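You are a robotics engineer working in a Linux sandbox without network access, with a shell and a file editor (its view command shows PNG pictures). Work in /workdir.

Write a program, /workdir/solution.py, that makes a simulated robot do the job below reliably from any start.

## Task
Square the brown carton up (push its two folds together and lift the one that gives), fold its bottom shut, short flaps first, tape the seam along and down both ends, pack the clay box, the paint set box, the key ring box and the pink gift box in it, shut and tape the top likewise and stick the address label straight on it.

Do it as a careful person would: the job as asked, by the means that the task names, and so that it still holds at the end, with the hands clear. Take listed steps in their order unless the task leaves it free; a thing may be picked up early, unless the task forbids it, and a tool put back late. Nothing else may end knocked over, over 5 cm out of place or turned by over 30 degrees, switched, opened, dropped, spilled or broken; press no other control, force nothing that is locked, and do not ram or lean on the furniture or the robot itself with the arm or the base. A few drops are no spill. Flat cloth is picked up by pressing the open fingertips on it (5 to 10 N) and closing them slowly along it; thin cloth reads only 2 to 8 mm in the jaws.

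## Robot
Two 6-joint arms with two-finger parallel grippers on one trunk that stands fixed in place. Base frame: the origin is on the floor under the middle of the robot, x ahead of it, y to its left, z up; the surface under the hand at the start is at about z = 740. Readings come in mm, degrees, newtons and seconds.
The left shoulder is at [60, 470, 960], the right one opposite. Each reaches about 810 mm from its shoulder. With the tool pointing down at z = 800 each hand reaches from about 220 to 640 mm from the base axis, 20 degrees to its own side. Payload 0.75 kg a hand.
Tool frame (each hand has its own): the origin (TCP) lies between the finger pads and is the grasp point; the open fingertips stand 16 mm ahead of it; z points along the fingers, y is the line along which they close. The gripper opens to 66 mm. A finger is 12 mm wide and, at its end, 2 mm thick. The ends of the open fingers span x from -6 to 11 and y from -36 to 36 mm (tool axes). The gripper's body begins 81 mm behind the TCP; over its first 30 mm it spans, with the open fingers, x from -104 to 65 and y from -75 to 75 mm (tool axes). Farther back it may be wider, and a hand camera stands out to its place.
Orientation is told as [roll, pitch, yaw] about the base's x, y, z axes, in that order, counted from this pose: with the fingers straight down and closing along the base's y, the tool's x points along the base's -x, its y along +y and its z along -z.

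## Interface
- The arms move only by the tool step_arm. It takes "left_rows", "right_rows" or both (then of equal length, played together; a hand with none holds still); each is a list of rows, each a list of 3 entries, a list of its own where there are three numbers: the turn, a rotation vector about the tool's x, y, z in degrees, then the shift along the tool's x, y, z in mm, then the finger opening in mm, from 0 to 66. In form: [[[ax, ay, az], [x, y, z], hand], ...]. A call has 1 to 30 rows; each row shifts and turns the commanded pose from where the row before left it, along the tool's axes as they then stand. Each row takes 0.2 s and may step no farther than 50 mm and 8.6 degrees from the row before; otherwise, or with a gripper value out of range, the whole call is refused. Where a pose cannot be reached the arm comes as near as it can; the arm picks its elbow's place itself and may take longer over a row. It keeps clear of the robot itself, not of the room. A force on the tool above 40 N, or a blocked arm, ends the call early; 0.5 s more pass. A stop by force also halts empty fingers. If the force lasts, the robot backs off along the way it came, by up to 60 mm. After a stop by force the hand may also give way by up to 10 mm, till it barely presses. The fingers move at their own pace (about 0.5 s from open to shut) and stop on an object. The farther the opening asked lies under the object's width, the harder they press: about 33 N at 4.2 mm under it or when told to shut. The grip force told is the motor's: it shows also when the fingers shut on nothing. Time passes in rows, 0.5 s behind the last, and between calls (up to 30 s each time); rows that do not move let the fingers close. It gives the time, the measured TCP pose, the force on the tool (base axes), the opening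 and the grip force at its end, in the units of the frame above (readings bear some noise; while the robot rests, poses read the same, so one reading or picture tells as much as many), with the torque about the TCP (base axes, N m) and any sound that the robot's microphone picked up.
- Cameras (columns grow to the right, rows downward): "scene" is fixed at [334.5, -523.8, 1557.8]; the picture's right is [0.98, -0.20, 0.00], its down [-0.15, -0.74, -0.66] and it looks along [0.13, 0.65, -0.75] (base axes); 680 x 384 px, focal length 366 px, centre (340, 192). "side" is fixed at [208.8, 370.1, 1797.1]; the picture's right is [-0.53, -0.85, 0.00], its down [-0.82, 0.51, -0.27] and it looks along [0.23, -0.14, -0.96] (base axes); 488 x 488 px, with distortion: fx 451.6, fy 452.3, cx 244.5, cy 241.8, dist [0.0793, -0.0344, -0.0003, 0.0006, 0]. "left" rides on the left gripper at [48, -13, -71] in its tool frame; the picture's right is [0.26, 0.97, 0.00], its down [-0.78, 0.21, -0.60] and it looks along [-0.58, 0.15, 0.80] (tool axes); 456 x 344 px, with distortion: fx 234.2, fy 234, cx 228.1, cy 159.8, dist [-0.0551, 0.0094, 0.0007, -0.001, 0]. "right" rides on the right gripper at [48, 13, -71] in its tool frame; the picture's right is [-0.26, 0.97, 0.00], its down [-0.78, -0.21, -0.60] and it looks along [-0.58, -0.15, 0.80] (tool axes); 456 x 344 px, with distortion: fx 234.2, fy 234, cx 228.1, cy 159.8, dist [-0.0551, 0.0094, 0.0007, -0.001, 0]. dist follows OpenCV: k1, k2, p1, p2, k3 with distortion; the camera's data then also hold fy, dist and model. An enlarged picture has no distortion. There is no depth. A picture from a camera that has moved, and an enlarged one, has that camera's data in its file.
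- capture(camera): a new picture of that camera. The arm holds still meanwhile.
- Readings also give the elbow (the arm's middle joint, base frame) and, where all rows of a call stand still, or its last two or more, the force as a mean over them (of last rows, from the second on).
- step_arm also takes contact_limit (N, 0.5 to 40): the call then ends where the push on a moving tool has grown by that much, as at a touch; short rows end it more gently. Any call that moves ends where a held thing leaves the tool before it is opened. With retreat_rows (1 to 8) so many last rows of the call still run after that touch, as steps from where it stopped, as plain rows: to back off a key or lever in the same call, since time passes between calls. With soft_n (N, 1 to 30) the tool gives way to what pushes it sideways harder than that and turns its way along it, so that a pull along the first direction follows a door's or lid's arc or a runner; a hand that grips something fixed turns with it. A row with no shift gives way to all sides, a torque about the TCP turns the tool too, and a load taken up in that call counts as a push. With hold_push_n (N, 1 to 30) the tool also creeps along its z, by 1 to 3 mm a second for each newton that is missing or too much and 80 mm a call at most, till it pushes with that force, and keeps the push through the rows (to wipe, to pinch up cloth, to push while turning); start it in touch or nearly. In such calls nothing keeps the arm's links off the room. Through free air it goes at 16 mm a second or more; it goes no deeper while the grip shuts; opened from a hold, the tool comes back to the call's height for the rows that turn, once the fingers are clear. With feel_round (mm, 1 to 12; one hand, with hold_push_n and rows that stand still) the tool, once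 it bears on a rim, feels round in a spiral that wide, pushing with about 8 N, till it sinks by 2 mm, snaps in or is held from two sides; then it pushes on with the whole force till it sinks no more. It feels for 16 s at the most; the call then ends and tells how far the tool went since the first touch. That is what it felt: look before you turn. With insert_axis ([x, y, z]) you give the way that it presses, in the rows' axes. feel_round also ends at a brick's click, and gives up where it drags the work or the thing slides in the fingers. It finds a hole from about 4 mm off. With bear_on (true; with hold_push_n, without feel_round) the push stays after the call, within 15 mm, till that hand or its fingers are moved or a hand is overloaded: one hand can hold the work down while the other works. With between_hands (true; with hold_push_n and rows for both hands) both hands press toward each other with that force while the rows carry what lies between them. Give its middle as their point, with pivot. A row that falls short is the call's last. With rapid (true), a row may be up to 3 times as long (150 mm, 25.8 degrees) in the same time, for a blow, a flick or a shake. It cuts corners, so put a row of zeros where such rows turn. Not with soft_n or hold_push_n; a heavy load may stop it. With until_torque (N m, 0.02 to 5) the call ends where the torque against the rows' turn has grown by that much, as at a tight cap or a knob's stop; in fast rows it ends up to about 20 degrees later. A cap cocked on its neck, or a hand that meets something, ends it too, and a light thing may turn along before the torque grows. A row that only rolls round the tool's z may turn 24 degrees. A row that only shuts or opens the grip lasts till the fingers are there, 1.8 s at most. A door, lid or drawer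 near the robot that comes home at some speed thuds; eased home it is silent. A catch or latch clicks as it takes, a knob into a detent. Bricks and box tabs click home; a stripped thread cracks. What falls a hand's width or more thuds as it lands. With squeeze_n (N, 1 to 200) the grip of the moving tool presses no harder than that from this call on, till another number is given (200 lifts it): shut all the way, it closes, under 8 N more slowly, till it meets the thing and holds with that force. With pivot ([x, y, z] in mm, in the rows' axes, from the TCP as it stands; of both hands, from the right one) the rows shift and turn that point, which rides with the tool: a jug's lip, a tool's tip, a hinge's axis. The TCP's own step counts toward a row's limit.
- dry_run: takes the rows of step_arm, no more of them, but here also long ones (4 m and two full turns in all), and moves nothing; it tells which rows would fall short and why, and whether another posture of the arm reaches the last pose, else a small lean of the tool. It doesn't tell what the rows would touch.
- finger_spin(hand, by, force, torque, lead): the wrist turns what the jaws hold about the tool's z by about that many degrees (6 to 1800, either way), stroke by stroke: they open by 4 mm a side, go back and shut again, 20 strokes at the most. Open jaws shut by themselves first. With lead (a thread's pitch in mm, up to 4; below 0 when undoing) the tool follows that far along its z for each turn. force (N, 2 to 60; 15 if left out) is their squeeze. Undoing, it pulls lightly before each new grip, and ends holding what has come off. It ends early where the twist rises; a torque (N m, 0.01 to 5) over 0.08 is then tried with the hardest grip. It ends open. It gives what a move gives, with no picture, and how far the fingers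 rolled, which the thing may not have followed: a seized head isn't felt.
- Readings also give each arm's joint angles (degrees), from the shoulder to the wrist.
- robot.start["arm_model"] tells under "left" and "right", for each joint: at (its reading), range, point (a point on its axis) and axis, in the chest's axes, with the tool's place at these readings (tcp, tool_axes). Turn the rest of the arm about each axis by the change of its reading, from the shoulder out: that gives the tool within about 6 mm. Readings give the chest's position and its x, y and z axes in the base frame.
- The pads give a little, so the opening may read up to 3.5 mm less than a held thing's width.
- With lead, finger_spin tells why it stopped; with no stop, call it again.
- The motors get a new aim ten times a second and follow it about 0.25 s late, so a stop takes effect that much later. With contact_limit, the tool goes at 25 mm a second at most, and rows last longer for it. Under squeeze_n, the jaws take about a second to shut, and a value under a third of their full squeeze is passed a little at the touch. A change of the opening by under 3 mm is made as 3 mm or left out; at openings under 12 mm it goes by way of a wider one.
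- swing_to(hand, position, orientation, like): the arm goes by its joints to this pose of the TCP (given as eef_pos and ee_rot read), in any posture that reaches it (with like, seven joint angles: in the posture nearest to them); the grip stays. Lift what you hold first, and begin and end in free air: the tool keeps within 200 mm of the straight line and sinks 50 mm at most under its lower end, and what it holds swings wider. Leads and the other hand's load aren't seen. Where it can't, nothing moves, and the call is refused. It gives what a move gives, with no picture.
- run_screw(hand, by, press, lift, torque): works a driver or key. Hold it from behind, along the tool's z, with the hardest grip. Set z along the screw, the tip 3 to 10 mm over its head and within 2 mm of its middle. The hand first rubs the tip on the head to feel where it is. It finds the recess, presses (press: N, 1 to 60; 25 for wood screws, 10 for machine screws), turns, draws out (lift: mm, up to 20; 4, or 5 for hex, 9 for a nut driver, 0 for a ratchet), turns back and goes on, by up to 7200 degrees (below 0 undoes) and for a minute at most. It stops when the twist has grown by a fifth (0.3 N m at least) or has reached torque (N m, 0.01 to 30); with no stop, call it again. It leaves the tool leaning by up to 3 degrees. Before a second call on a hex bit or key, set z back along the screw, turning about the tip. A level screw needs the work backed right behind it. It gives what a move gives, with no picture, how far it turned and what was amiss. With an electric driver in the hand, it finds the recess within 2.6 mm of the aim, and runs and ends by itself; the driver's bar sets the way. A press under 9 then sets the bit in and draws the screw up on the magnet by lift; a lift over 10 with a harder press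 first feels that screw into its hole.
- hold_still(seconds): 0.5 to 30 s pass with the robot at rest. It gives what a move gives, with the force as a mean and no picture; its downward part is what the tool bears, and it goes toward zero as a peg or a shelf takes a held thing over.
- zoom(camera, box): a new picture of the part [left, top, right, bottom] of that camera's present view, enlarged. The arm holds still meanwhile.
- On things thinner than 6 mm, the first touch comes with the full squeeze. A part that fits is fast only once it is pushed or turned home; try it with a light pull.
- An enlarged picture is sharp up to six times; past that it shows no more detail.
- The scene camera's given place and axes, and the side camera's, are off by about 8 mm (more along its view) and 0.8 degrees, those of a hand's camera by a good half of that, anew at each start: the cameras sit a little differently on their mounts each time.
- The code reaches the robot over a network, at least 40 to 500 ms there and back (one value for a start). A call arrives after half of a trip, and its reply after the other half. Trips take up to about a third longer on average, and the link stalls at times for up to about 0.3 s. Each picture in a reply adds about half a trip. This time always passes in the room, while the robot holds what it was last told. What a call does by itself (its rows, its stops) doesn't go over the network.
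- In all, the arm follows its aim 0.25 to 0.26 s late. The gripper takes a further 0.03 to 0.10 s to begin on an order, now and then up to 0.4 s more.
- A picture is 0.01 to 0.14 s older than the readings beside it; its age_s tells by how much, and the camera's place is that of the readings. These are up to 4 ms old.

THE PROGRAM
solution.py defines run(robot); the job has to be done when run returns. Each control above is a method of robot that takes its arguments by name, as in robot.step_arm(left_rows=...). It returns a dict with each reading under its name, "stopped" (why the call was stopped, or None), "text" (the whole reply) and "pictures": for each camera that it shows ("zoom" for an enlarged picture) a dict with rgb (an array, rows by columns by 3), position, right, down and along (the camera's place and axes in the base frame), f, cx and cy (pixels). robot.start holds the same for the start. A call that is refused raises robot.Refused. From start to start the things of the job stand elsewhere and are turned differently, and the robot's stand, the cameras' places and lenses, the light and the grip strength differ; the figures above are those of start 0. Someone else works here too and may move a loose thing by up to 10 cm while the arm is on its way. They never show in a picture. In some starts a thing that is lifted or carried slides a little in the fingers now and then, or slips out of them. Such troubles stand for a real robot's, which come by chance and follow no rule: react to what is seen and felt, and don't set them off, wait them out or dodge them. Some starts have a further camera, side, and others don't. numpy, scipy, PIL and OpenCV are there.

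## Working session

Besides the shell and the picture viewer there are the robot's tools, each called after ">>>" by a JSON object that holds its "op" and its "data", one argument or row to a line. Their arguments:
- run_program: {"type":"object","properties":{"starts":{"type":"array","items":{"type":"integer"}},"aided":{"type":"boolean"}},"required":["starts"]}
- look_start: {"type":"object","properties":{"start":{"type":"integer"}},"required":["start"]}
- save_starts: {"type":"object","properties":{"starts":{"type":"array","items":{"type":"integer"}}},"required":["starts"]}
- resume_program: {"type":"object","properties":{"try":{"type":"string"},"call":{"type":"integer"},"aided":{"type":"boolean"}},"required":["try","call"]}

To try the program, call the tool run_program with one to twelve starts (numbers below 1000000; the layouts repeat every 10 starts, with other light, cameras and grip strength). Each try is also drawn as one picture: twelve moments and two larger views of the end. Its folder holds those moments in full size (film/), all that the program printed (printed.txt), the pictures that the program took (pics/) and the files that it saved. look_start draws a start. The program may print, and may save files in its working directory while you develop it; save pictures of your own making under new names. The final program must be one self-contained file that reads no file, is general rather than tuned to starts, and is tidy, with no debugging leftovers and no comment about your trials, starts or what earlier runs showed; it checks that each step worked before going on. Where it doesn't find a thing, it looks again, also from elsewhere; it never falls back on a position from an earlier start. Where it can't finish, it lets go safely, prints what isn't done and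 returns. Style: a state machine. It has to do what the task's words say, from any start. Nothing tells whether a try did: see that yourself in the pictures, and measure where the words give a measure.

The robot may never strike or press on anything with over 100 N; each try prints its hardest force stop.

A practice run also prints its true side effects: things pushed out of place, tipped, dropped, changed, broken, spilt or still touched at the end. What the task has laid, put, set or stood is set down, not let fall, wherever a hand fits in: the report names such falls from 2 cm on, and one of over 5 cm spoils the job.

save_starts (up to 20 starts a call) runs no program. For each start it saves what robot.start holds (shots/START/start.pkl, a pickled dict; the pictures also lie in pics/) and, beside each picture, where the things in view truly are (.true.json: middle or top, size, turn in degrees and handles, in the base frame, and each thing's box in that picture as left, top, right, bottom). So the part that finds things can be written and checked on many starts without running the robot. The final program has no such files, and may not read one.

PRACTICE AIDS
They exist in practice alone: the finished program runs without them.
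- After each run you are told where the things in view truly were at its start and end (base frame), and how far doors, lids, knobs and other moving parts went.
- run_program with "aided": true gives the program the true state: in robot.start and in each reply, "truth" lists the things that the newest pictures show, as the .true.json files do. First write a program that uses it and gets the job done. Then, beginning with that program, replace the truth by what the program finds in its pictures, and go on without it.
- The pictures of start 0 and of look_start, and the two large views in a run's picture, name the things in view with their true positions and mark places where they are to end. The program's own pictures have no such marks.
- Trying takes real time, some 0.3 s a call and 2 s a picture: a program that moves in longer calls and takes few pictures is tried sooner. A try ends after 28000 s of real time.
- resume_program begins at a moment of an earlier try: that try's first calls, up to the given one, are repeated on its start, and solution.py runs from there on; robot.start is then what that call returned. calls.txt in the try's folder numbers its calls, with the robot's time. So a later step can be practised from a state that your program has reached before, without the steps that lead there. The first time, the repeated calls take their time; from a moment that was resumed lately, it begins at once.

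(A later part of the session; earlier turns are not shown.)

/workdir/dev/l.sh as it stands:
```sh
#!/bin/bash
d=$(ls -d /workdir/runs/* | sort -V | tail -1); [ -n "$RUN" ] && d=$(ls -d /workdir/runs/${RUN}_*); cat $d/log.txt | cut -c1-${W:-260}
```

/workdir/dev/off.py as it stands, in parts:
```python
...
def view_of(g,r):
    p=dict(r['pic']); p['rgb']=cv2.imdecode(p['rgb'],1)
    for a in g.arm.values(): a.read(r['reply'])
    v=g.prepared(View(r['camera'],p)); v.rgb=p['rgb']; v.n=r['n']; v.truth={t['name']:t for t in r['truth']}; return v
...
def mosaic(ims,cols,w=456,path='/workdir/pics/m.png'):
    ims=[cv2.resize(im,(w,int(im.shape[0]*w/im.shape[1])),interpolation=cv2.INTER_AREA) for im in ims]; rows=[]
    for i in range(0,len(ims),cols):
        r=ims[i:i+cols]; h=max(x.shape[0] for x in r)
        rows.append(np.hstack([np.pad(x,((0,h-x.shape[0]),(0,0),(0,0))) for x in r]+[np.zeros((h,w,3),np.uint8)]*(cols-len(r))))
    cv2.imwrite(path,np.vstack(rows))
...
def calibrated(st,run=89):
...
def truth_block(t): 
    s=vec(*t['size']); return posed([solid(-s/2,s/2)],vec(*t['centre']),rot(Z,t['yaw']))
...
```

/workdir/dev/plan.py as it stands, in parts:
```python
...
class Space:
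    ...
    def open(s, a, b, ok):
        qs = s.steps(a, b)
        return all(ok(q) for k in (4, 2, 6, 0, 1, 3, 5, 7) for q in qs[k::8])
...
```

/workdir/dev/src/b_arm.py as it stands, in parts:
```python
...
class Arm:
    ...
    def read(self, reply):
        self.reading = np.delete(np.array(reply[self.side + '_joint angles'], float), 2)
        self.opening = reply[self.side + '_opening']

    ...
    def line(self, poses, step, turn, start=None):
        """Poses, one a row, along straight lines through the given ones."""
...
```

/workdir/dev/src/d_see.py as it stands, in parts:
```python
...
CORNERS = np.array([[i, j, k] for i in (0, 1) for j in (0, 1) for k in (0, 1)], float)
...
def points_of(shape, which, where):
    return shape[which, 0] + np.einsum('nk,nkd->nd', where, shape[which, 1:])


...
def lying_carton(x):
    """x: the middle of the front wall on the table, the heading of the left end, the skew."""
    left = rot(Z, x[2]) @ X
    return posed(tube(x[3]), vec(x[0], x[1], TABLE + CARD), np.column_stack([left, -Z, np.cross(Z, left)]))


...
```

```bash
cd /workdir/dev; for f in t22 t23 t27 t43; do echo "#### $f"; cat $f.py; done; grep -n "resume\|RUN\|begin(" t2[2-9].py t3[0-2].py t4[0-4].py | cut -c1-150
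```

```text
#### t22
def run(robot):
    g = begin(robot, '029', 'stand'); C = A(400, 40, 930)
    def look(n): g.rep(n); g.snap(n, C, 480, cam='side'); g.ang()
    P = A(379, 211, 908); RL = rot(Z, -15.7)@DOWN
    g.move('left', tip(P+Z*105, RL)+(30,), tip(P, RL), step=12); g.grip('left', 0); look('held')
    Q = A(400, 141.5, 908)
    g.move('left', tip(P+Z*10, RL), tip(Q+Z*10, RL), tip(Q, RL), step=8, turn=3); look('moved')
    g.save('held')
    H = A(400, -80, 913.5); n = -Y; w = X
    s = fork_pose(H, n, w, 0, out=14, side=15)
    g.swing('right', s[0]+Z*70-Y*30, s[1], like=A(50, 0, 100, 30, 70, 90))
    g.move('right', s, fork_pose(H, n, w, 0, out=14), step=8); look('at')
    g.move('left', tip(Q, DOWN), turn=2)
    g.move('right', fork_pose(H, n, w, 0, out=2, side=-3), step=6); look('sq')
    last = 0
    for al in (25, 50, 75):
        g.move('right', *[fork_pose(H, n, w, a, out=-3, side=-3-min(a, 20)*.3) for a in np.arange(last+5, al+1, 5)]); look(f'a{al}'); last = al
    g.move('right', *[fork_pose(H, n, w, a, out=5, side=3) for a in np.arange(70, 20, -5)], fork_pose(H, n, w, 0, out=50, side=3)); look('back')
    g.save('first')
    fl = 1
    g.move('right', push_pose(H, n, 10, 50, 35, fl, out=50), push_pose(H, n, 30, 40, 35, fl)); look('on')
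    last = 30
    for al in (90, 110, 130):
        g.move('right', *[push_pose(H, n, a, 40, np.interp(a, [90, 130], [35, 22]), fl, out=-2) for a in np.arange(last+5, al+1, 5)]); look(f'b{al}')
        g.move('right', *[push_pose(H, n, a, 40, 35, fl) for a in np.arange(al-5, 45, -5)]); look(f'r{al}'); last = 50
    g.save('free')
#### t23
def run(robot):
    g = begin(robot, '035', 'free'); C = A(400, 40, 930)
    def look(n): g.rep(n); g.snap(n, C, 480, cam='side'); g.ang()
    O, e, w = frame(g)
    g.move('right', (g.goal('right')[0]+A(0, -40, 80),))
    g.grip('left', 24); g.move('left', (g.goal('left')[0]+Z*50,), (g.goal('left')[0]+A(-20, 100, 130),))
    RR = aimx(-Z*cos(10)+e*sin(10), e); P = O-w*76.75-e*5+Z*914
    g.swing('right', *tip(P+Z*110-e*40, aimx(-Z*cos(25)+e*sin(25), e)), like=A(50, 0, 100, 30, 70, 120))
    g.move('right', tip(P+Z*100-e*40, aimx(-Z*cos(25)+e*sin(25), e))+(24,), tip(P+Z*60-e*10, aimx(-Z*cos(20)+e*sin(20), e)), tip(P, RR), step=12); g.grip('right', 0); look('held')
    H = O+e*110+Z*913.5
    g.move('left', push_pose(H, e, 0, 90, 40, 1, out=40), push_pose(H, e, 0, 45, 40, 1, out=6)); look('at')
    g.move('left', *[push_pose(H, e, a, np.interp(a, [0, 60], [45, 40]), np.interp(a, [0, 90, 140], [40, 35, 18]), 1, out=-3) for a in np.arange(5, 146, 5)]); look('in')
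    g.move('left', *[push_pose(H, e, a, 40, np.interp(a, [0, 90, 140], [40, 35, 18]), 1) for a in np.arange(140, 40, -10)], push_pose(H, e, 20, 80, 40, 1, out=80)); look('out')
    g.save('shorts')
    O2 = A(410, 0, 0); T = rot(Z, 62)
    path = [tip(O+(O2-O)*k+rot(Z, 62*k)@(P-O)+Z*dz, rot(Z, 62*k)@RR) for k, dz in ((0, 10), (.25, 10), (.5, 10), (.75, 10), (1, 10), (1, 0))]
    g.move('right', *path, step=10, turn=3); g.grip('right', 24)
    g.move('right', (g.goal('right')[0]+Z*90,)); look('turned')
    g.save('turned')
    g.log(frame(g)); O, e, w = O2, T@e, T@w
    def both(al, r=50, out=0, t=50): return [two_pose(O+s*w*75+Z*917, s*w, al, r, t, out, flip=1) for s in (1, -1)]
    def go(ws, **kw): g.move2([x[0] for x in ws], [x[1] for x in ws], **kw)
    g.move('right', (g.goal('right')[0]-w*80+Z*10,))
    s = both(0, 100, 40)
    g.swing('left', *s[0][:2], like=A(30, 0, 100, 30, 70, 0)); g.swing('right', *s[1][:2], like=A(30, 0, 100, 30, 70, 0))
    go([s, both(0, out=10)]); look('lat')
    last = 0
    for al in (40, 95):
        go([both(a, out=-6) for a in np.arange(last+5, al+1, 5)]); look(f'l{al}'); last = al
    g.save('longs')
    go([both(a) for a in np.arange(85, 20, -10)]); look('rel')
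    g.save('rel')
#### t27
def run(robot):
    g = begin(robot, '038', 'c0'); C = A(400, 40, 930)
    def look(n): g.snap(n, C, 480, cam='side'); g.log(n, 't', g.r['time_s'], [g.truth['brown carton '+k]['now'] for k in ('left bottom flap', 'right bottom flap', 'front bottom flap', 'back bottom flap', 'left wall') if 'brown carton '+k in g.truth], g.arm['left'].force, g.arm['right'].force, g.arm['left'].opening, g.arm['right'].opening)
    look('start')
    O, e, w = frame(g)
    P = lambda s, c, d, jaw: straddle(O+s*e*110+Z*913.5, s*e, c, d, jaw, s, roll=-10, side=-15*s)
    def go(*ws): g.move2([P(1, *x) for x in ws], [P(-1, *x) for x in ws], step=12)
    go((-5, -70, 66), (9, -25, 66)); look('over')
    for o in (18, 12, 0):
        go((9, 32, 66)); look('down')
        go((4, 32, o), (4, 32, o), (4, 32, o), (4, 32, o)); look(f'shut{o}')
        go((9, 32, 66), (9, 32, 66), (9, -25, 66)); look('rest')
        g.save(f'o{o}')
#### t43
def run(robot):
    g = begin(robot, '040', 'o0'); C = A(400, -20, 930)
    def look(n): g.rep(n); g.snap(n, C, 480, cam='side'); g.ang()
    O, e, w = frame(g); g.extra = [carton_block(O, e)]
    g.move2([(g.goal('left')[0]+Z*70,)], [(g.goal('right')[0]+Z*70,)])
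    g.go('left', A(380, 300, 1060), DOWN)
    RR = aimx(-Z*cos(10)+e*sin(10), e); P = O-w*76.75-e*5+Z*930
    g.go('right', *tip(P+Z*85-e*40, aimx(-Z*cos(25)+e*sin(25), e)), 24)
    g.move('right', tip(P+Z*45-e*10, aimx(-Z*cos(20)+e*sin(20), e)), tip(P, RR), step=12); g.grip('right', 0)
    O2 = A(420, -45, 0); da = 140-math.degrees(math.atan2(e[1], e[0])); T = rot(Z, da)
    path = [tip(O+(O2-O)*k+rot(Z, da*k)@(P-O)+Z*dz, rot(Z, da*k)@RR) for k, dz in ((0, 6), (.25, 6), (.5, 6), (.75, 6), (1, 6), (1, 0))]
    g.move('right', *path, step=10, turn=3); g.grip('right', 24)
    g.move('right', (g.goal('right')[0]+Z*75,)); look('turned')
    O, e, w = frame(g) if 'DRY' not in os.environ else (O2, T@e, T@w); g.log(O, e)
    g.extra = [carton_block(O, e)]
    def both(al, r=50, out=0, f=0):
        F = -f*(w*cos(al)+Z*sin(al)); lw = np.interp(al, [0, 90], [29, 42]); d = out+5.5
        RL = aim(-w*sin(lw)-(Z*cos(25)+e*sin(25))*cos(lw), w)
        return [tip(O+w*(75+d*cos(al)-r*sin(al))+Z*(917+r*cos(al)+d*sin(al)), RL)+(0, F), two_pose(O-w*75+Z*917, -w, al, r, 40, out, flip=-1)+(F-2*w*(F@w),)]
    def go(ws, **kw): g.move2([x[0] for x in ws], [x[1] for x in ws], **kw)
    s = both(0, 62, 24)
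    g.go('right', *s[1][:3]); g.go('left', *s[0][:3])
    go([both(0, out=10)]); look('lat')
    last = 0
    for al in (20, 50, 92):
        go([both(a, out=-2, f=min(9, a/4)) for a in np.arange(last+4, al+1, 4)]); look(f'l{al}'); last = al
    go([both(a) for a in np.arange(85, 20, -10)]); look('rel')
    g.extra = [carton_block(O, e, 975)]; t = e
    g.move2([(g.goal('left')[0]+w*20+Z*35,)], [(g.goal('right')[0]-w*40+Z*40,)])
    g.go('right', A(400, -400, 950), rot(Z, 170)@DOWN)
    RL = aimx(-Z*cos(35)-t*sin(35), t); P = O+t*35
    g.go('left', *tip(P+Z*1000, RL), 66)
    g.move('left', tip(P+Z*965, RL), tip(P+Z*921, RL)+(66, -Z*18), step=8); look('astride')
    g.save('astride'); g.extra = [carton_block(O, e, 925)]
    if 'DRY' in os.environ: g.truth['red tape gun'] = dict(centre=[455,-405,769],yaw=0,handles=[[361,-422,769]])
    G = np.eye(3); Cr = A(455, -405, 769)-G@A(-141.5, 50.5, 0); a = g.arm['right']
    p, R = gun_arc(Cr, G, 0, 88, -6)
    g.go('right', p-R[:, 2]*70, R, 50); g.move('right', (p, R), step=10); g.settle('right'); g.grip('right', 0); g.rep('grip', 'right')
    peek(g); gun_state(g)
    Gt = gun_in_tool(56); Ot = NIP-Gt@PIVOT
    a.load = (.33, NIP)
    g.move('right', *[gun_arc(Cr, G, k, max(56, 88-k), -6-k*.12) for k in range(5, 51, 5)], step=12)
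    peek(g); gun_state(g)
    a.load = (GUN_MASS, Ot+Gt@GUN_COM); a.held = gun_balls(Ot, Gt)
    g.move('right', (g.goal('right')[0]+Z*60,), step=10)
    peek(g); gun_state(g)
    g.go('right', *gun_tool(O-t*120-w*150+Z*930, gun_axes(t, 0), 56), step=30, turn=5); peek(g); gun_state(g); g.snap('gun', O+Z*1000, 700)
    g.save('ready')
t22.py:2:    g = begin(robot, '029', 'stand'); C = A(400, 40, 930)
t23.py:2:    g = begin(robot, '035', 'free'); C = A(400, 40, 930)
t24.py:2:    g = begin(robot, '036', 'shorts'); C = A(400, 40, 930)
t25.py:2:    g = begin(robot, '036', 'shorts'); C = A(400, 40, 930)
t26.py:2:    g = begin(robot, '038', 'c0'); C = A(400, 40, 930)
t27.py:2:    g = begin(robot, '038', 'c0'); C = A(400, 40, 930)
t28.py:2:    g = begin(robot, '040', 'o18'); C = A(400, 20, 930)
t29.py:2:    g = begin(robot, '040', 'o0'); C = A(400, 20, 930)
t30.py:2:    g = begin(robot, '044', 'rel'); C = A(400, -20, 930)
t31.py:2:    g = begin(robot, '045', 'astride'); C = A(400, -20, 930)
t32.py:2:    g = begin(robot, '047', 'ready'); a = g.arm['right']
t40.py:2:    g = begin(robot, '053', 's70'); k = T(g); t = k.t; w = k.w; P = k.pose
t41.py:2:    g = begin(robot, '053', 's70'); k = T(g); t = k.t; w = k.w; P = k.pose
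t42.py:2:    g = begin(robot, '053', 's70'); k = T(g); t = k.t; w = k.w; P = k.pose
t43.py:2:    g = begin(robot, '040', 'o0'); C = A(400, -20, 930)
t44.py:2:    g = begin(robot, '061', 'ready'); k = T(g); t = k.t; w = k.w; P = k.pose
```

```bash
cd /workdir/dev; for f in t60 t61 t63 t65; do echo "#### $f"; cat $f.py; done; grep -n "def aimx\|def aim\b\|def aim(\|def tip\|def carton_block" -A5 base.py ctl.py geo.py plan.py| cut -d- -f3- | head -40
```

```text
#### t60
def run(robot):
    g, k, t, w, P, mv, st = setup(robot, '072', 'done'); C = A(400, 0, 860); O = k.O
    def look(n, cam='scene'): g.rep(n); g.snap(n, C, 560, cam=cam); g.ang()
    a = g.arm['right']
    pL, RL = g.goal('left'); g.move('left', (pL, RL, 0, Z*0), (pL+Z*50,)); g.extra = [carton_block(O, t, 922)]
    g.go('left', A(400, 330, 1000), DOWN)
    G = np.eye(3); Cr = A(455, -405, 769)-G@A(-141.5, 50.5, 0)
    p, R = gun_arc(Cr, G, 50, 62, -12)
    g.go('right', p+Z*50, R, step=30, turn=5); peek(g); gun_state(g)
    g.move('right', (p, R), step=8); a.load = (.33, NIP); a.held = None
    g.move('right', *[gun_arc(Cr, G, k, max(62, 84-k), -6-k*.12) for k in range(45, -1, -5)], step=10); g.rep('down', 'right')
    a.load = (0, NIP); g.grip('right', 50); p, R = g.goal('right'); g.move('right', (p-R[:, 2]*80,)); g.snap('gun', A(455, -405, 769), 500); g.tr('gun')
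    g.save('nogun')
    a.point = A(0, 0, 16)
    def left(O, z, out=0, f=0): 
        return tip(O+w*(78.5+out+4)+Z*z, aimx(-(w*1+t*.75+Z*.6), -Z))+(0, -w*f)
    def right(O, z, pitch, roll, out=0, f=0):
        R = rot(w, roll-160)@aimx(w, -Z); R = R@rot(Y, -pitch*np.sign(R[2, 0]))
        return tip(O-w*(78.5+out+6*sin(pitch))+Z*z, R)+(66, w*f)
    FL, SG_ = -1, 1
    g.go('left', *left(O, 842, 30)[:3]); g.go('right', A(330, -300, 1000), rot(Z, 40)@DOWN, 66)
    p, R = right(O, 842, 25, 0, 60)[:2]; g.log(ik('right', p, R)); g.swing('right', p+Z*50, R, like=A(50, 10, 130, 0, -30, -160)); g.move('right', right(O, 842, 25, 0, 30))
    two = lambda *ws, **kw: g.move2([left(x[0], x[1], *x[4:]) for x in ws], [right(*x) for x in ws], **kw)
    two((O, 842, 25, 0, 3, 0), step=6); two((O, 842, 25, 0, 0, 9), step=2); look('grasp')
    O2 = A(400, 30, 0)
    two((O, 870, 20, 0, 0, 9), (O2, 925, 0, 0, 0, 9), step=10, turn=3); look('up')
    two(*[(O2, 925, 0, SG_*r, 0, 9) for r in (45, 90)], turn=5); look('90')
    two(*[(O2, 925, 0, SG_*r, 0, 9) for r in (135, 180)], turn=5); look('180')
    two((O2, 890, 15, SG_*180, 0, 9), (O2, 830, 27, SG_*180, 0, 9), step=10, turn=3); two((O2, 817, 27, SG_*180, 0, 9), step=3); look('down')
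    two((O2, 817, 27, SG_*180, 2, 0), (O2, 830, 27, SG_*180, 30, 0), step=5); look('free'); g.tr('carton')
    g.save('flipped')
#### t61
def run(robot):
    g = begin(robot, '074', 'flipped'); C = A(400, 40, 860)
    def look(n, cam='scene'): g.rep(n); g.snap(n, C, 560, cam=cam); g.ang()
    O, t, w = A(386.5, 40, 0), rot(Z, 141)@X, -rot(Z, 141)@Y
    g.extra = [carton_block(O, t, 920)]
    p, R = g.goal('right'); g.move('right', (p+A(10, -100, 90),)); g.swing('right', A(330, -250, 1030), rot(Z, 40)@DOWN, like=A(40, 0, 100, 0, 70, 0))
    def spread(n, al, r, tilt, x):
        R = aimx(-Z*cos(tilt)-n*sin(tilt), n*x)
        return tip(O+n*(75+r*sin(al)-7*cos(al))+Z*(843+r*cos(al)+7*sin(al)), R)+(66,)
    both = lambda al, r, tilt: (spread(w, al, r, tilt, -1), spread(-w, al, r, tilt, 1))
    def go(ws, **kw): g.move2([x[0] for x in ws], [x[1] for x in ws], **kw)
    s = both(-9, 100, 22)
    g.go('left', *s[0]); g.go('right', *s[1])
    go([both(-14, 58, 22)]); look('in'); last = -10
    for al in (60, 95, 120):
        go([both(a, 52, np.interp(a, [0, 60, 120], [22, 30, 30])) for a in np.arange(last+5, al+1, 5)]); look(f'a{al}')
        go([both(a, 52, np.interp(a, [0, 60, 120], [22, 30, 30])) for a in np.arange(al-10, al*.3, -10)]); look(f'r{al}'); last = int(al*.3)
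        g.save(f'b{al}')
#### t63
def run(robot):
    g = begin(robot, '075', 'b120'); C = A(400, 40, 860)
    def look(n, cam='side', at=C): g.rep(n, 'left'); g.snap(n, at, 420, cam=cam)
    O, t, w = A(381, 33.5, 0), rot(Z, 140)@X, -rot(Z, 140)@Y
    g.extra = [Block(O+Z*830, (227, 280, 180), np.column_stack([t, -w, Z]))]
    g.move2([(g.goal('left')[0]+Z*60,)], [(g.goal('right')[0]+Z*60,)]); g.go('right', A(330, -300, 1030), rot(Z, 40)@DOWN)
    a = g.arm['left']
    for name, size, side, base, roll in (('clay box', (100, 50, 32), 34, 747, 8), ('paint set box', (105, 40, 28), -33, 747, 8), ('pink gift box', (52, 48, 36), 34, 783, 0), ('key ring box', (62, 44, 24), -33, 779, 0)):
        for i in range(3):
            b = g.truth[name]; d = rot(Z, b['yaw'])@X; P = A(*b['centre'][:2], 749+size[2]+1)
            d = d*np.sign(d@(SH['left']-P)+100*d[1]); R = aimx(-Z*cos(12)-d*sin(12), d)
            g.go('left', P+Z*60, R, 66); g.snap('pre', cam='left'); g.tr(name)
            if np.linalg.norm(A(*g.truth[name]['centre'])-b['centre']) < 2: break
        g.move('left', (P, R), step=10); g.settle('left'); g.grip('left', 0); g.rep('grip', 'left')
        f0 = g.call('hold_still', seconds=.5)
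        g.move('left', (P+Z*60, R)); a.held = np.array([(x, 0, 18, 34) for x in (-30, 0, 30)], float)
        R = rot(t, roll*np.sign(side)*np.sign((rot(t, 9)@-Z)@w))@aimx(-Z*cos(12)-t*sin(12), t)
        Q = O+w*(side-np.sign(side)*roll*.3)+Z*(base+size[2]+1+4+roll*.4)
        g.go('left', A(Q[0], Q[1], 985), R); pass
        g.move('left', (Q+Z*25, R)); g.move('left', (Q, R), step=5); pass
        g.grip('left', size[1]+8); a.held = None; g.move('left', (Q+Z*30-w*np.sign(side)*roll*.5,), (A(Q[0], Q[1], 960),), step=12); pass
    g.go('left', A(380, 300, 1060), DOWN); look('all'); g.tr('box'); look('all', 'scene'); g.ang()
    g.save('packed')
    c = g.truth['brown carton']
    if 'DRY' not in os.environ: t = rot(Z, c['yaw'])@X; w = np.cross(t, Z); O = A(*c['centre'][:2], 0)+w*76.75
    def P(s, c, depth, jaw, O=O, t=t, f=0):
        w = np.cross(t, Z); roll = 16 if s < 0 else 8
        R = aimx(-Z*cos(roll)-s*w*sin(roll), -w if s < 0 else -w)
        return at(O+s*t*(110-c)+Z*(839.5-depth), R, (0, 0, 16))+(jaw,)
    def go(*ws, **kw): g.move2([P(1, *x) for x in ws], [P(-1, *x) for x in ws], step=9, **kw)
    g.go('left', *P(1, -52, -100, 66)); g.go('right', *P(-1, -52, -100, 66))
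    go((-48, -55, 66), (-38, -55, 66)); look('at'); g.ang()
    go((-10, -48, 66), (6, -30, 66)); look('half'); g.ang()
    go((9, 0, 66), (9, 32, 66)); look('down'); g.ang()
    go(*[(4, 32, 0)]*4); look('shut'); g.ang(); g.rep('shut')
    O2, t2 = A(421, -41, 0), rot(Z, 141)@X
    go((4, 32, 0, O2, t2)); look('moved'); g.ang()
    go(*[(9, 32, 66, O2, t2)]*2, (9, -40, 66, O2, t2)); look('rest'); g.ang(); g.tr('box')
    g.save('shorts')
#### t65
def run(robot):
    g = begin(robot, '077', 'shorts'); C = A(420, -40, 860)
    def look(n, cam='side'): g.rep(n); g.snap(n, C, 480, cam=cam); g.ang()
    O, t = A(424, -43, 0), rot(Z, 140)@X; w = np.cross(t, Z); e = t; H = 843
    g.extra = [Block(O+Z*815, (227, 280, 150), np.column_stack([t, -w, Z]))]
    g.move2([(g.goal('left')[0]+Z*30+t*40+w*30,)], [(g.goal('right')[0]+Z*30-w*40,)])
    def both(al, r=50, out=0, f=0):
        lw = np.interp(al, [0, 90], [29, 42]); d = out+5.5; res = []
        for k in (1, -1):
            n = w*k; R = aim(-n*sin(lw)-(Z*cos(25)+k*e*sin(25))*cos(lw), w)
            res.append(tip(O-t*15+n*(76.75+d*cos(al)-r*sin(al))+Z*(H+r*cos(al)+d*sin(al)), R)+(0, -f*(n*cos(al)+Z*sin(al))))
        return res
    def go(ws, **kw): g.move2([x[0] for x in ws], [x[1] for x in ws], **kw)
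    s = both(-72, 88, 0)
    g.go('right', s[1][0]+Z*60, *s[1][1:3]); g.go('left', s[0][0]+Z*60, *s[0][1:3]); go([s])
    go([both(-60, 65, 0, 3), both(-24, 50, 0, 6)], step=6)
    go([both(a, out=-2, f=9) for a in np.arange(-20, 93, 4)]); look('shut')
    g.move('left', *[both(a)[0] for a in np.arange(85, 10, -10)])
    def truth():
        if 'DRY' in os.environ: return O, t, w
        c = g.truth['brown carton']; t_ = rot(Z, c['yaw'])@X; w_ = np.cross(t_, Z); return A(*c['centre'][:2], 0)+w_*76.75, t_, w_
    look('rel'); O, t, w = truth()
    g.extra = [carton_block(O, t, 905)]
    g.move('left', (g.goal('left')[0]+w*20+Z*35,))
    RL = aimx(-Z*cos(35)-t*sin(35), t); P = O+t*42
    g.go('left', *tip(P+w*32+Z*(H+80), RL), 66)
    g.move('left', tip(P+w*32+Z*(H+45), RL), tip(P+w*10+Z*(H+26), RL)+(66, -Z*5), tip(P+Z*(H+8), RL)+(66, -Z*9), tip(P+Z*(H+4), RL)+(66, -Z*24), step=6); look('astride')
    p, R = g.goal('right'); g.move('right', (p, R, 0, Z*0), (p-w*60+Z*40,)); g.extra = [carton_block(O, t, H+5)]; look('alone')
    g.save('astride')
    b = g.truth['red tape gun'] if 'DRY' not in os.environ else dict(centre=[463,-412,769], yaw=-9)
    G0 = rot(Z, b['yaw']); Cr = A(*b['centre'])-G0@A(-141.5, 50.5, 0); a = g.arm['right']
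    p, R = propped(Cr, G0, *PROP[0])
    g.go('right', p-R[:, 2]*70, R, 50); g.move('right', (p, R), step=10); g.settle('right'); g.grip('right', 0, squeeze_n=14); g.log(g.r['right_grip_force'], g.r['right_opening'])
    a.load = (.33, NIP)
    g.move('right', *prop_path(Cr, G0, 0, 1), step=12); peek(g); gun_state(g); g.log(g.r['right_grip_force'])
    g.grip('right', 0, squeeze_n=20); g.log(g.r['right_grip_force'], g.r['right_opening'])
    g.move('right', *prop_path(Cr, G0, 1, 4), step=12); peek(g); gun_state(g); g.log(g.r['right_grip_force']); g.snap('prop', Cr+Z*100, 600)
    Gt = gun_in_tool(64); Ot = NIP-Gt@PIVOT; a.load = (.66, Ot+Gt@GUN_COM); a.held = gun_balls(Ot, Gt)
    g.move('right', (g.goal('right')[0]+Z*110,), gun_tool(O-t*150+Z*(H+30), gun_axes(t, -20), 64), step=20, turn=5); peek(g); gun_state(g); g.snap('gun', O+Z*950, 700)
    g.Cr, g.G0 = Cr, G0; g.save('ready')

def fresh(robot, run, name):
    g = begin(robot, run, name); g.r = robot.start
    for h, a in g.arm.items(): a.read(robot.start); a.adopt(); a.jaw = min(66, max(0, round(a.opening)))
    return g

plan.py:71:def carton_block(O, e, top=992):
    return Block(A(O[0], O[1], (740+top)/2), (227, 157, top-740), np.column_stack([e, np.cross(Z, e), Z]))
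```

```bash
cd /workdir/dev; for f in tt t68 t71 t72 t73 t74; do echo "#### $f"; cat $f.py; done
```

```text
#### tt
class T:
    def __init__(s, g, ds=-3):
        s.g = g; g.snap('s', cam='side'); os.remove(f's{g.k:03d}_s.jpg'); O, s.t, s.w = frame(g); s.O = O+s.t*ds
        s.Gt = gun_in_tool(53); s.Ot = Z*12-s.Gt@A(-225, 34.5, -10); g.arm['right'].point = s.Ot
    def pose(s, x, z, lean, w=0):
        R = gun_axes(s.t, lean)@s.Gt.T
        return (s.O+s.t*x+s.w*w+Z*(920.5+z)-R@s.Ot, R)
    def look(s, n, at=-100, size=260, cam='scene'):
        g = s.g; g.call('hold_still', seconds=.5); g.snap(n, cam='side'); os.remove(f's{g.k:03d}_{n}.jpg')
        f = g.f; g.f = open(os.devnull, 'w'); o, Gt = gun_state(g); g.f = f; p, R = g.pose('right'); c = p+R@o-s.O; gx = (R@Gt)[:, 0]
        g.log(g.n, n, 'roller s %.1f w %.1f z %.1f lean %.1f' % (c@s.t, c@s.w, c[2]-920.5, math.degrees(math.atan2(-gx@s.t, -gx[2]))), 'err', np.array([s.t, s.w, Z])@(p-g.goal('right')[0]), 'carton', g.truth['brown carton']['centre'])
        g.snap(n, s.O+s.t*at+Z*900, size, cam=cam)
def setup(robot, run, name):
    g = begin(robot, run, name); k = T(g)
    if 'DRY' in os.environ: k.O, k.t, k.w = A(421, -42, 0), rot(Z, 141)@X, -rot(Z, 141)@Y; k.Gt = gun_in_tool(70); k.Ot = NIP-k.Gt@PIVOT; g.truth['red tape gun'] = dict(centre=[455,-405,769],yaw=0,handles=[[361,-422,769]])
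    else: k.Ot, k.Gt = gun_state(g)
    g.arm['right'].point = k.Ot; g.arm['right'].held = gun_balls(k.Ot, k.Gt)
    mv = lambda *w, **kw: g.move('right', *w, **dict(dict(step=5, turn=2), **kw))
    def st(*w, **kw):
        mv(*w, **kw); p, R = g.pose('right'); c = p+R@k.Ot-k.O
        g.log(g.n, 's %.1f w %.1f z %.1f' % (c@k.t, c@k.w, c[2]-920.5), g.arm['right'].push)
    return g, k, k.t, k.w, k.pose, mv, st
#### t68
def run(robot):
    g = begin(robot, '079', 'astride'); a = g.arm['right']
    O, t = A(433, -28, 0), rot(Z, 140)@X; w = np.cross(t, Z); top = 844.6
    yaw = -9; Cr = A(463, -412, 769)-rot(Z, yaw)@A(-141.5, 50.5, 0); pr = prop2(Cr, yaw, -1); g.extra = [carton_block(O, t, top+2)]
    p, R = pr[0]
    g.go('right', p-R[:, 2]*70, R, 50); g.move('right', (p, R), step=10); g.settle('right'); g.grip('right', 0, squeeze_n=20); g.log(g.r['right_grip_force'], g.r['right_opening'])
    g.snap('flat', cam='right'); gun_state(g)
    a.load = (.4, NIP)
    for i in range(4): g.move('right', *pr[1+5*i:6+5*i], step=12); peek(g); gun_state(g)
    Gt = gun_in_tool(86); Ot = NIP-Gt@PIVOT; a.load = (.66, Ot+Gt@GUN_COM); a.held = gun_balls(Ot, Gt)
    g.move('right', (g.goal('right')[0]+Z*60,), step=12); peek(g); gun_state(g)
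    rows = joint_rows('right', [a.qd, A(5, 10, 80, 84, 60, -95), OVER], 0, 30, 5); g.log('tilt', [round((r[1]@Gt)[2, 2], 2) for r in rows[::3]])
    g.play({'right': rows}); peek(g); gun_state(g)
    g.swing('right', *fk('right', UNDER), like=UNDER); peek(g); Ot, Gt = gun_state(g); g.rep('under', 'right'); g.log(a.q); g.snap('hang', cam='right')
    p, R = gun_tool(O-t*160+Z*(top+40), gun_axes(t, -20), 86); rows = joint_rows('right', [a.qd, a.solve(p, R)], 0, 30, 5); g.log('tilt', [round((r[1]@Gt)[2, 2], 2) for r in rows[::3]])
    g.play({'right': rows}); peek(g); gun_state(g); g.snap('gun', O+Z*950, 700)
    g.Cr, g.yaw = Cr, yaw; g.save('ready')
#### t71
def run(robot):
    g = begin(robot, '082', 'ready'); a = g.arm['right']
    O, t = A(435, -28, 0), rot(Z, 140)@X; w = np.cross(t, Z); top = 844.6
    Gt = gun_in_tool(81); Ot = NIP-Gt@A(-192.3, 33.5, -14); a.point = Ot; a.held = gun_balls(Ot, Gt)
    def P(s, z, lean, f=(0, 0, 0), yaw=0, roll=0, dw=0):
        R = rot(t, roll*np.sign((rot(t, 12)@-w)[2]))@rot(Z, yaw)@gun_axes(t, lean)@Gt.T
        return at(O+t*s+w*dw+Z*(top+z), R, Ot)+(0, f)
    mv = lambda *x, **kw: g.move('right', *x, **dict(dict(step=6, turn=2.5), **kw))
    D = []
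    def where(n):
        nonlocal Ot, Gt
        r = g.snap('h', cam='right'); f = g.f; g.f = open(os.devnull, 'w'); o, G = gun_state(g); g.f = f; p, R = g.pose('right'); c = p+R@o-O; gx = (R@G)[:, 0]
        sl = math.degrees(math.atan2(-G[2, 2], G[0, 2])); Ot, Gt = o, gun_in_tool(sl); D.append((g.k, o, G))
        g.log(g.n, g.k, n, 'roller s %.1f w %.1f z %.1f lean %.1f' % (c@t, c@w, c[2]-top, math.degrees(math.atan2(-gx@t, -gx[2]))), 'slant %.1f give %.1f' % (sl, rotvec(Gt.T@G)[2]), g.r['right_opening'], round(np.linalg.norm(a.force)), 'room %.0f' % clearance(p, R, 22, [STAND, TABLE]), a.q)
        return c[2]-top
    heard = lambda: 'heard' in g.r['text'] and 'rip' in g.r['text'].split('heard')[-1]
    def wall(sg, cells, roll):
        Q = lambda s, z, L, f: P(sg*s, z, L, -sg*t*f, 3*sg, roll); dz = 6; f = 6
        mv(Q(140, cells[0][0]+dz, cells[0][1], 0), step=8); where('off'); mv(Q(127, cells[0][0]+dz, cells[0][1], 0), step=2)
        for z, L in cells:
            for i in range(8):
                mv(Q(125, z+dz, L, f), step=3, turn=1.5); hd = heard(); e = where(f'z {z} f {f} dz {dz:.0f} {"RIP" if hd else ""}')-z; dz -= .5*e
                if hd and abs(e) < 9: f -= 1; break
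                if abs(e) < 9: f = min(f+1.5, 14)
        mv(Q(125, z+dz, L, 2), Q(135, z+dz, L, 0), step=3)
    wall(-1, ((-44, -58), (-29, -66), (-13, -72)), -2)
    mv(P(-138, 10, -55, Z*0, 0, -6), P(-135, 30, -25, Z*0, 0, -10), P(-110, 34, 0, Z*0, 0, -10)); where('over'); g.snap('wall', O-t*110+Z*800, 200)
    mv(P(-97, 22, 0), P(-97, 13, 0, -Z*10), step=3); where('down')
    for s in range(-82, -15, 16): mv(P(s, 13, 0, -Z*10))
    where('half')
    pL, RL = g.goal('left'); g.move('left', (pL, RL, 66, Z*0), (pL+Z*40,), (pL+Z*60+w*170,))
    for s in range(-2, 111, 16): mv(P(s, 13, s*.25, -Z*10))
    mv(*[P(105, 13, 28+(10-f)*2, -Z*f) for f in np.arange(9.5, 4, -.7)]); where('end')
    u = rot(Z, 74)@X; R2 = aimx(-Z*cos(42)-u*sin(42), u); p2 = at(O+Z*top-t*5+w*15, R2, (0, 0, 16))[0]
    g.extra = [carton_block(O, t, top+2)]; g.go('left', p2+Z*35+w*40, R2, 0); g.move('left', (p2+Z*8,)); g.move('left', (p2+Z*2, R2, 0, -Z*24), step=5); g.snap('hold', O+Z*830, 400); g.ang()
    g.save('hold')
    mv(P(104, 30, 45), P(140, 30, 64, Z*0, 3, 0)); where('over')
    wall(1, ((-13, 76), (-28, 72), (-43, 68)), 3)
    mv(P(142, 0, 62, Z*0, 4, 0)); mv(P(190, 45, 50, Z*0, 6, -5), step=8)
    pL, RL = g.goal('left'); g.move('left', (pL, RL, 0, Z*0), (pL+Z*50,)); g.go('left', A(400, 330, 1000), DOWN)
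    g.snap('done', O+Z*830, 400, 'side'); where('free'); g.save('cut'); pickle.dump(D, open('D.pkl', 'wb'))
#### t72
def run(robot):
    g = begin(robot, '085', 'cut'); a = g.arm['right']
    O, t = A(435, -28, 0), rot(Z, 140)@X; w = np.cross(t, Z); top = 844.6
    p, R = gun_tool(O+t*60+Z*(top+90), gun_axes(t, 10), 85); g.move('right', (p, R), step=20, turn=4)
    g.play({'right': joint_rows('right', [a.qd, UNDER], 0, 30, 5)}); g.swing('right', *fk('right', OVER), like=OVER); peek(g); gun_state(g)
    pr = prop2(g.Cr, g.yaw, 1)[::-1]; q = a.solve(pr[0][0]+Z*60, pr[0][1], A(-20, 35, 88, 70, 95, -140))
    g.play({'right': joint_rows('right', [a.qd, A(5, 10, 80, 84, 60, -95), q], 0, 30, 5)}); peek(g); gun_state(g)
    g.move('right', pr[0], step=10); a.load = (.4, NIP); a.held = None; a.point = A(0, 0, 16)
    g.move('right', *pr[1:], step=12); peek(g); gun_state(g)
    a.load = (0, NIP); g.grip('right', 50, squeeze_n=200); p, R = g.goal('right'); g.move('right', (p-R[:, 2]*80,)); g.snap('gun', cam='right'); g.tr('gun')
    g.save('nogun'); g.extra = [carton_block(O, t, top+2), Block((460, -410, 770), (330, 130, 60))]
    L = A(412, -250, 815)
    g.go('right', L+A(10, 0, 90), rot(Y, -20)@DOWN, 66); g.snap('label', cam='right'); g.tr('label')
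    z = rot(Z, 50)@A(cos(28), 0, -sin(28))
    for sg in (1, -1): g.log(sg, ik('right', L-z*50, aim(z, sg*Z)))
    g.swing('right', L-z*50+Z*60, aim(z, Z), like=A(30, 10, 140, -20, -50, 100)); g.move('right', (L-z*50,)); g.snap('label', cam='right'); g.rep('near', 'right')
    g.snap('label', L, 200); g.snap('label', L, 200, 'side'); g.log(g.truth['address label'], g.truth['label feeder']); g.save('look')
#### t73
def run(robot):
    g = begin(robot, '086', 'look'); a = g.arm['right']
    O, t = A(435, -28, 0), rot(Z, 140)@X; w = np.cross(t, Z); top = 844.6
    def hold(edge, az, slope, al=30, inset=11, off=-8):
        L = rot(Z, az)@rot(Y, slope); z = L@rot(Z, al)@X
        return tip(edge+L@A(inset, off, 0), aim(z, L@Z))
    def look(n, C): g.snap(n, C, 260); g.snap(n, C, 260, 'side'); g.snap(n, cam='right'); g.tr('label'); g.rep(n, 'right'); g.log(a.q)
    E = A(412, -250, 815); p, R = hold(E+Z*4, 0, 27)
    g.move('right', (p-X*30, R, 26)); g.move('right', (p, R), step=5); g.settle('right'); g.grip('right', 0); look('pinch', E+X*40)
    g.move('right', (p+Z*12-X*5,), (p+Z*35-X*12,), step=4); look('peel', E+X*40)
    g.move('right', (p+Z*60-X*30,), (p+Z*110-X*30,), step=6); look('up', E+Z*80)
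    g.save('held')
    g.move('right', hold(O+t*57-w*25+Z*(top+110), -40, 22)); look('over', O+Z*920); g.save('over')
#### t74
def run(robot):
    g = begin(robot, '087', 'over'); a = g.arm['right']
    O, t = A(435, -28, 0), rot(Z, 140)@X; w = np.cross(t, Z); top = 844.6
    def hold(s, z, slope, al=30, inset=11, off=-8):
        L = rot(Z, -39)@rot(Y, slope); zz = L@rot(Z, al)@X
        return tip(O+t*s-w*28+Z*(top+z)+L@A(inset, off, 0), aim(zz, L@Z))
    def look(n, C=O+Z*850): g.snap(n, C, 260); g.snap(n, C, 260, 'side'); g.tr('label'); g.rep(n, 'right'); g.log(a.q)
    g.move('right', hold(36, 85, 24), hold(36, 70, 24), step=6); g.settle('right'); look('a')
    g.move('right', hold(38, 58, 24), hold(44, 42, 24), step=4); look('b')
    g.move('right', hold(50, 28, 24), hold(55, 14, 24), step=4); look('c'); g.save('laid')
    g.move('right', hold(56, 14, 24)+(14,), hold(56, 15, 24)); look('open')
    p, R = g.goal('right'); d = unit(R[:, 2]*A(1, 1, 0))
    g.move('right', (p-d*25,), (p-d*40+Z*20,), step=4); look('out'); g.save('out')
```

```bash
cd /workdir/dev; grep -h "^def aimx\|^def aim(\|^def tip\|^tip =\|^aim" -A3 *.py | head -24; echo; sed -n '/^def run/,$p' ../runs/018*/solution.py; RUN=018 ./l.sh | head -12; RUN=021 W=200 ./l.sh | head -40
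```

```text
def tip(p, R, d=16): return (np.asarray(p, float)-R[:, 2]*d, R)
def fresh(robot, run, name):
    g = begin(robot, run, name); g.r = robot.start
    for h, a in g.arm.items(): a.read(robot.start); a.adopt(); a.jaw = min(66, max(0, round(a.opening)))
--
def aim(z, y):
    z = unit(z); y = unit(np.asarray(y, float) - z * np.dot(y, z))
    return np.column_stack([np.cross(y, z), y, z])
def aimx(z, x):
    z = unit(z); x = unit(np.asarray(x, float) - z * np.dot(x, z))
    return np.column_stack([x, np.cross(z, x), z])
SH = {'left': A(60, 470, 960), 'right': A(60, -470, 960)}
--
def tip(p, R, o=66): return (A(*p)-R[:,2]*16, R, o)
def run(robot):
    g = begin(robot)
    x = 430

def run(robot):
    g = begin(robot); C = A(430, 40, 800)
    # slide the carton toward the robot and to the left with two fingertips
    R0 = DOWN
    g.swing('left', *tip(A(430, 130, 800), R0)); g.swing('right', *tip(A(430, -80, 800), R0))
    g.move2([tip(A(430, 130, 747), R0)], [tip(A(430, -80, 750), R0)], step=8); g.rep('press')
    g.move2([tip(A(380, 190, 747), R0)], [tip(A(380, -20, 750), R0)], step=8); g.rep('slid')
    g.move2([tip(A(380, 190, 820), R0)], [tip(A(380, -20, 820), R0)], step=12)
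    g.snap('slid', C, 520); g.ang()
    c = g.truth['brown carton']; G = rot(Z, c['yaw']+90); O = A(*c['centre'][:2], 0)
    RL = G@rot(X, -15)@DOWN; RR = G@rot(X, 15)@DOWN
    L = lambda y, z: at(O+G@A(0, y, z), RL, (0, 33, 16))
    Rr = lambda y, z: at(O+G@A(0, y, z), RR, (0, -33, 16))
    g.move2([L(116, 800), L(116, 755)], [Rr(-266, 800), Rr(-266, 755)], step=12)
    g.move2([L(116, 740)], [Rr(-266, 747.5)], step=4); g.rep('down')
    g.snap('down', C, 520); g.ang()
    g.save('touch'); g.O, g.G = O, G
    for d in (8, 16, 24, 32, 40):
        ok = g.move2([L(116-d, 740+d*.05)], [Rr(-266+d, 747.5+d*.15)], step=3); g.rep(f'd{d}')
        g.snap(f'd{d}', C, 520); g.ang()
        if not ok or abs(g.truth['brown carton back wall']['now']) < 170: break
    g.snap('r', cam='right'); g.snap('l', cam='left')
3 press l p [429.  129.1 765.3] err [-1.  -0.9  2.3] [-0.1  0.  -0. ] F [-1.1  1.3  4.1] o 65.9
3 press r p [432.3 -81.6 769.2] err [ 2.3 -1.6  3.2] [-0.  -0.2 -0.1] F [ 0.3 -0.2  4.9] o 65.9
4 slid l p [379.3 189.5 764.4] err [-0.7 -0.5  1.4] [-0.1 -0.1 -0.3] F [ 7.1 -7.2 -5.7] o 65.9
4 slid r p [384.4 -23.2 769.1] err [ 4.4 -3.2  3.1] [ 0.1 -0.3 -0.5] F [ -7.7 -12.1   4.9] o 65.7
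    T [406.0, 136.0, 742.0] yaw -93.0 tilt 0 Bbf=0 Btf=0 Bw=178 fbf=0 ftf=0 lbf=0 ltf=0 lw=2
8 down l p [409.  225.1 762.8] err [-1.6  0.9 -1.2] [ 0.2  0.3 -0.2] F [-0.8 -0.2  5.7] o 65.9
8 down r p [ 393.2 -102.3  772.2] err [-0.4 -0.3  0.7] [-0.  -0.1  0.1] F [0.3 0.6 3.9] o 65.9
    T [406.0, 136.0, 742.0] yaw -93.0 tilt 0 Bbf=0 Btf=0 Bw=178 fbf=0 ftf=0 lbf=0 ltf=0 lw=2
CKPT touch 9
10 d8 l p [410.7 217.  764. ] err [ 0.5  0.9 -0.4] [-0.   0.2 -0.1] F [-7.3  4.6  1. ] o 65.9
10 d8 r p [394.5 -96.2 773.4] err [ 0.5 -2.3  0.7] [ 0.  -0.1  0. ] F [-6.3 -6.8  2.5] o 65.9
    T [406.0, 136.0, 742.0] yaw -93.0 tilt 0 Bbf=0 Btf=0 Bw=178 fbf=0 ftf=0 lbf=0 ltf=0 lw=2
12 squeeze l p [414.  252.7 755.3] err [ 7.8 17.3 -0.8] [0.5 0.1 1.3] F [-4.3 12.9  7.2] o 0.0
12 squeeze r p [400.4 -94.2 773.5] err [ 11.5 -18.5  -3.5] [-1.3  0.4 -1.1] F [ -8.4 -16.7   4.1] o 65.9
    T [408.0, 137.0, 742.0] yaw -93.0 tilt 0 Bbf=0 Btf=0 Bw=178 fbf=0 ftf=0 lbf=0 ltf=0 lw=2
14 th15 l p [415.  251.8 755.9] err [11.9 22.3 -2.4] [ 0.8 -0.2  2.1] F [ 6.1 11.3 -7.9] o 0.0
14 th15 r p [404.1 -91.8 808.3] err [ 19.1 -26.8  -7.9] [-2.3  0.1 -1.5] F [ 8.1 -5.3 -4.3] o 66.1
    T [410.0, 137.0, 742.0] yaw -93.0 tilt 0 Bbf=0 Btf=0 Bw=165 fbf=0 ftf=0 lbf=0 ltf=0 lw=15 rtf=0
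16 th35 l p [416.7 247.9 755.1] err [11.7 26.5 -2.5] [ 0.9 -0.2  2.7] F [-7.4 15.6  4.6] o 0.0
16 th35 r p [403.3 -83.2 861.6] err [ 15.2 -15.5   1.2] [-0.5 -0.7 -1.4] F [ 7.3 -2.3  2.1] o 65.9
    T [411.0, 131.0, 742.0] yaw -93.0 tilt 0 Bbf=0 Btf=0 Bw=145 fbf=0 lbf=0 ltf=0 lw=34 rtf=0 rw=34
18 th60 l p [416.1 228.5 754.1] err [ 9.2 17.8 -1.7] [ 0.8 -0.5  1.5] F [-0.2  7.5  4.4] o 0.0
18 th60 r p [408.3 -67.6 904. ] err [ 16.3 -12.5   7.1] [ 0.1 -0.9 -1.8] F [ 0.5 -6.8  1.5] o 65.9
    T [411.0, 110.0, 742.0] yaw -92.0 tilt 0 Bbf=0 Btf=0 Bw=122 lbf=0 ltf=0 lw=57 rbf=0 rtf=0 rw=57
20 th90 l p [416.1 206.9 751.9] err [ 8.9 14.4 -1.7] [ 0.5 -0.4  1.5] F [-2.4  8.3  2.5] o 0.0
20 th90 r p [409.5 -23.6 928.7] err [14.  -5.  14.3] [ 1.2 -0.7 -1.6] F [-2.1 -7.   9.9] o 64.8
    T [411.0, 87.0, 742.0] yaw -93.0 tilt 0 Bbf=0 Btf=0 Bw=93 lbf=0 ltf=0 lw=86 rbf=0 rtf=0 rw=86
CKPT sq 21
22 th104 l p [412.3 217.8 751.5] err [ 5.1 10.2 -2.1] [0.4 0.7 1.9] F [  6.3   4.1 -10.6] o 0.0
22 th104 r p [411.4  12.6 926.3] err [14.  -4.5 17.2] [ 1.7 -0.8 -1.7] F [ -5.7 -10.7  11.7] o 65.2
    T [409.0, 86.0, 743.0] yaw -92.0 tilt 1 Bbf=0 Btf=0 Bw=80 lbf=0 ltf=0 lw=100 rbf=0 rtf=0 rw=100
24 leftoff l p [406.8 347.1 884. ] err [-0.4 -0.4  0.4] [-0.1  0.1 -0.1] F [ 0.1 -1.  -6.6] o 0.0
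24 leftoff r p [409.7  15.3 926.2] err [12.3 -1.8 17.1] [ 1.7 -1.1 -1.1] F [-0.9 -3.9  9.3] o 64.8
    T [407.0, 86.0, 742.0] yaw -91.0 tilt 0 Bbf=0 Btf=0 Bw=80 lbf=0 lw=100 rbf=0 rtf=0 rw=100
CKPT off 25
26 th130 l p [407.3 347.4 884.8] err [ 0.2 -0.2  1.2] [-0.1 -0.1 -0.2] F [ 2.  -0.8 -5.4] o 0.0
26 th130 r p [402.6  75.4 894.7] err [ 2.3  2.3 13.1] [ 1.3 -0.4  0. ] F [-7.7 -8.5  3. ] o 65.2
    T [396.0, 72.0, 742.0] yaw -92.0 tilt 0 Bbf=0 Btf=0 Bw=51 lbf=0 lw=129 rbf=0 rtf=0 rw=129
28 back l p [407.5 347.4 885.4] err [ 0.3 -0.2  1.8] [-0.1 -0.2 -0.2] F [ 2.7 -0.8 -4.3] o 0.0
28 back r p [393.4 -32.4 929. ] err [-0.2  7.  19.5] [ 1.6 -0.8  0. ] F [2.7 5.1 8. ] o 64.8
    T [393.0, 66.0, 742.0] yaw -92.0 tilt 0 Bbf=0 Btf=0 Bw=89 lbf=0 lw=90 rbf=0 rtf=0 rw=90
```

```bash
cd /workdir/dev; cat > v16.py <<'EOF'
exec(open('off.py').read())
ims=[]
for st in range(10):
    g,R=calibrated(st); im=np.full((760,330,3),255,np.uint8)
    px=lambda P:np.column_stack([(P[:,0]-150)*.58,(680-P[:,1])*.58]).astype(np.int32)
    def poly(sh,c):
        for i in range(len(sh)): cv2.polylines(im,[cv2.convexHull(px(points_of(sh,np.full(8,i),CORNERS)))],True,c,1)
    for x in range(200,701,100): cv2.line(im,*map(tuple,px(np.array([[x,680],[x,-640]]))),(225,225,225))
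    for y in range(-600,601,100): cv2.line(im,*map(tuple,px(np.array([[150,y],[720,y]]))),(225,225,225) if y else (150,150,150))
    T=g.T['brown carton']; poly(lying_carton((*T['centre'][:2],T['yaw']+180,2)),(30,100,160))
    for n,t in g.T.items():
        if 'size' in t and 'centre' in t and 'carton' not in n: t=dict(t); t['size']=[max(s,1) for s in t['size']]; poly(truth_block(t),(0,0,0))
    # table from the fixed view
    v=view_of(g,[r for r in R if r['n']==60 or r['camera']=='right'][-1])
    cv2.putText(im,str(st),(5,20),0,.7,(0,0,255),2); ims.append(im)
mosaic(ims,5,330)
EOF
python3 v16.py
```

```text
(no output)
```

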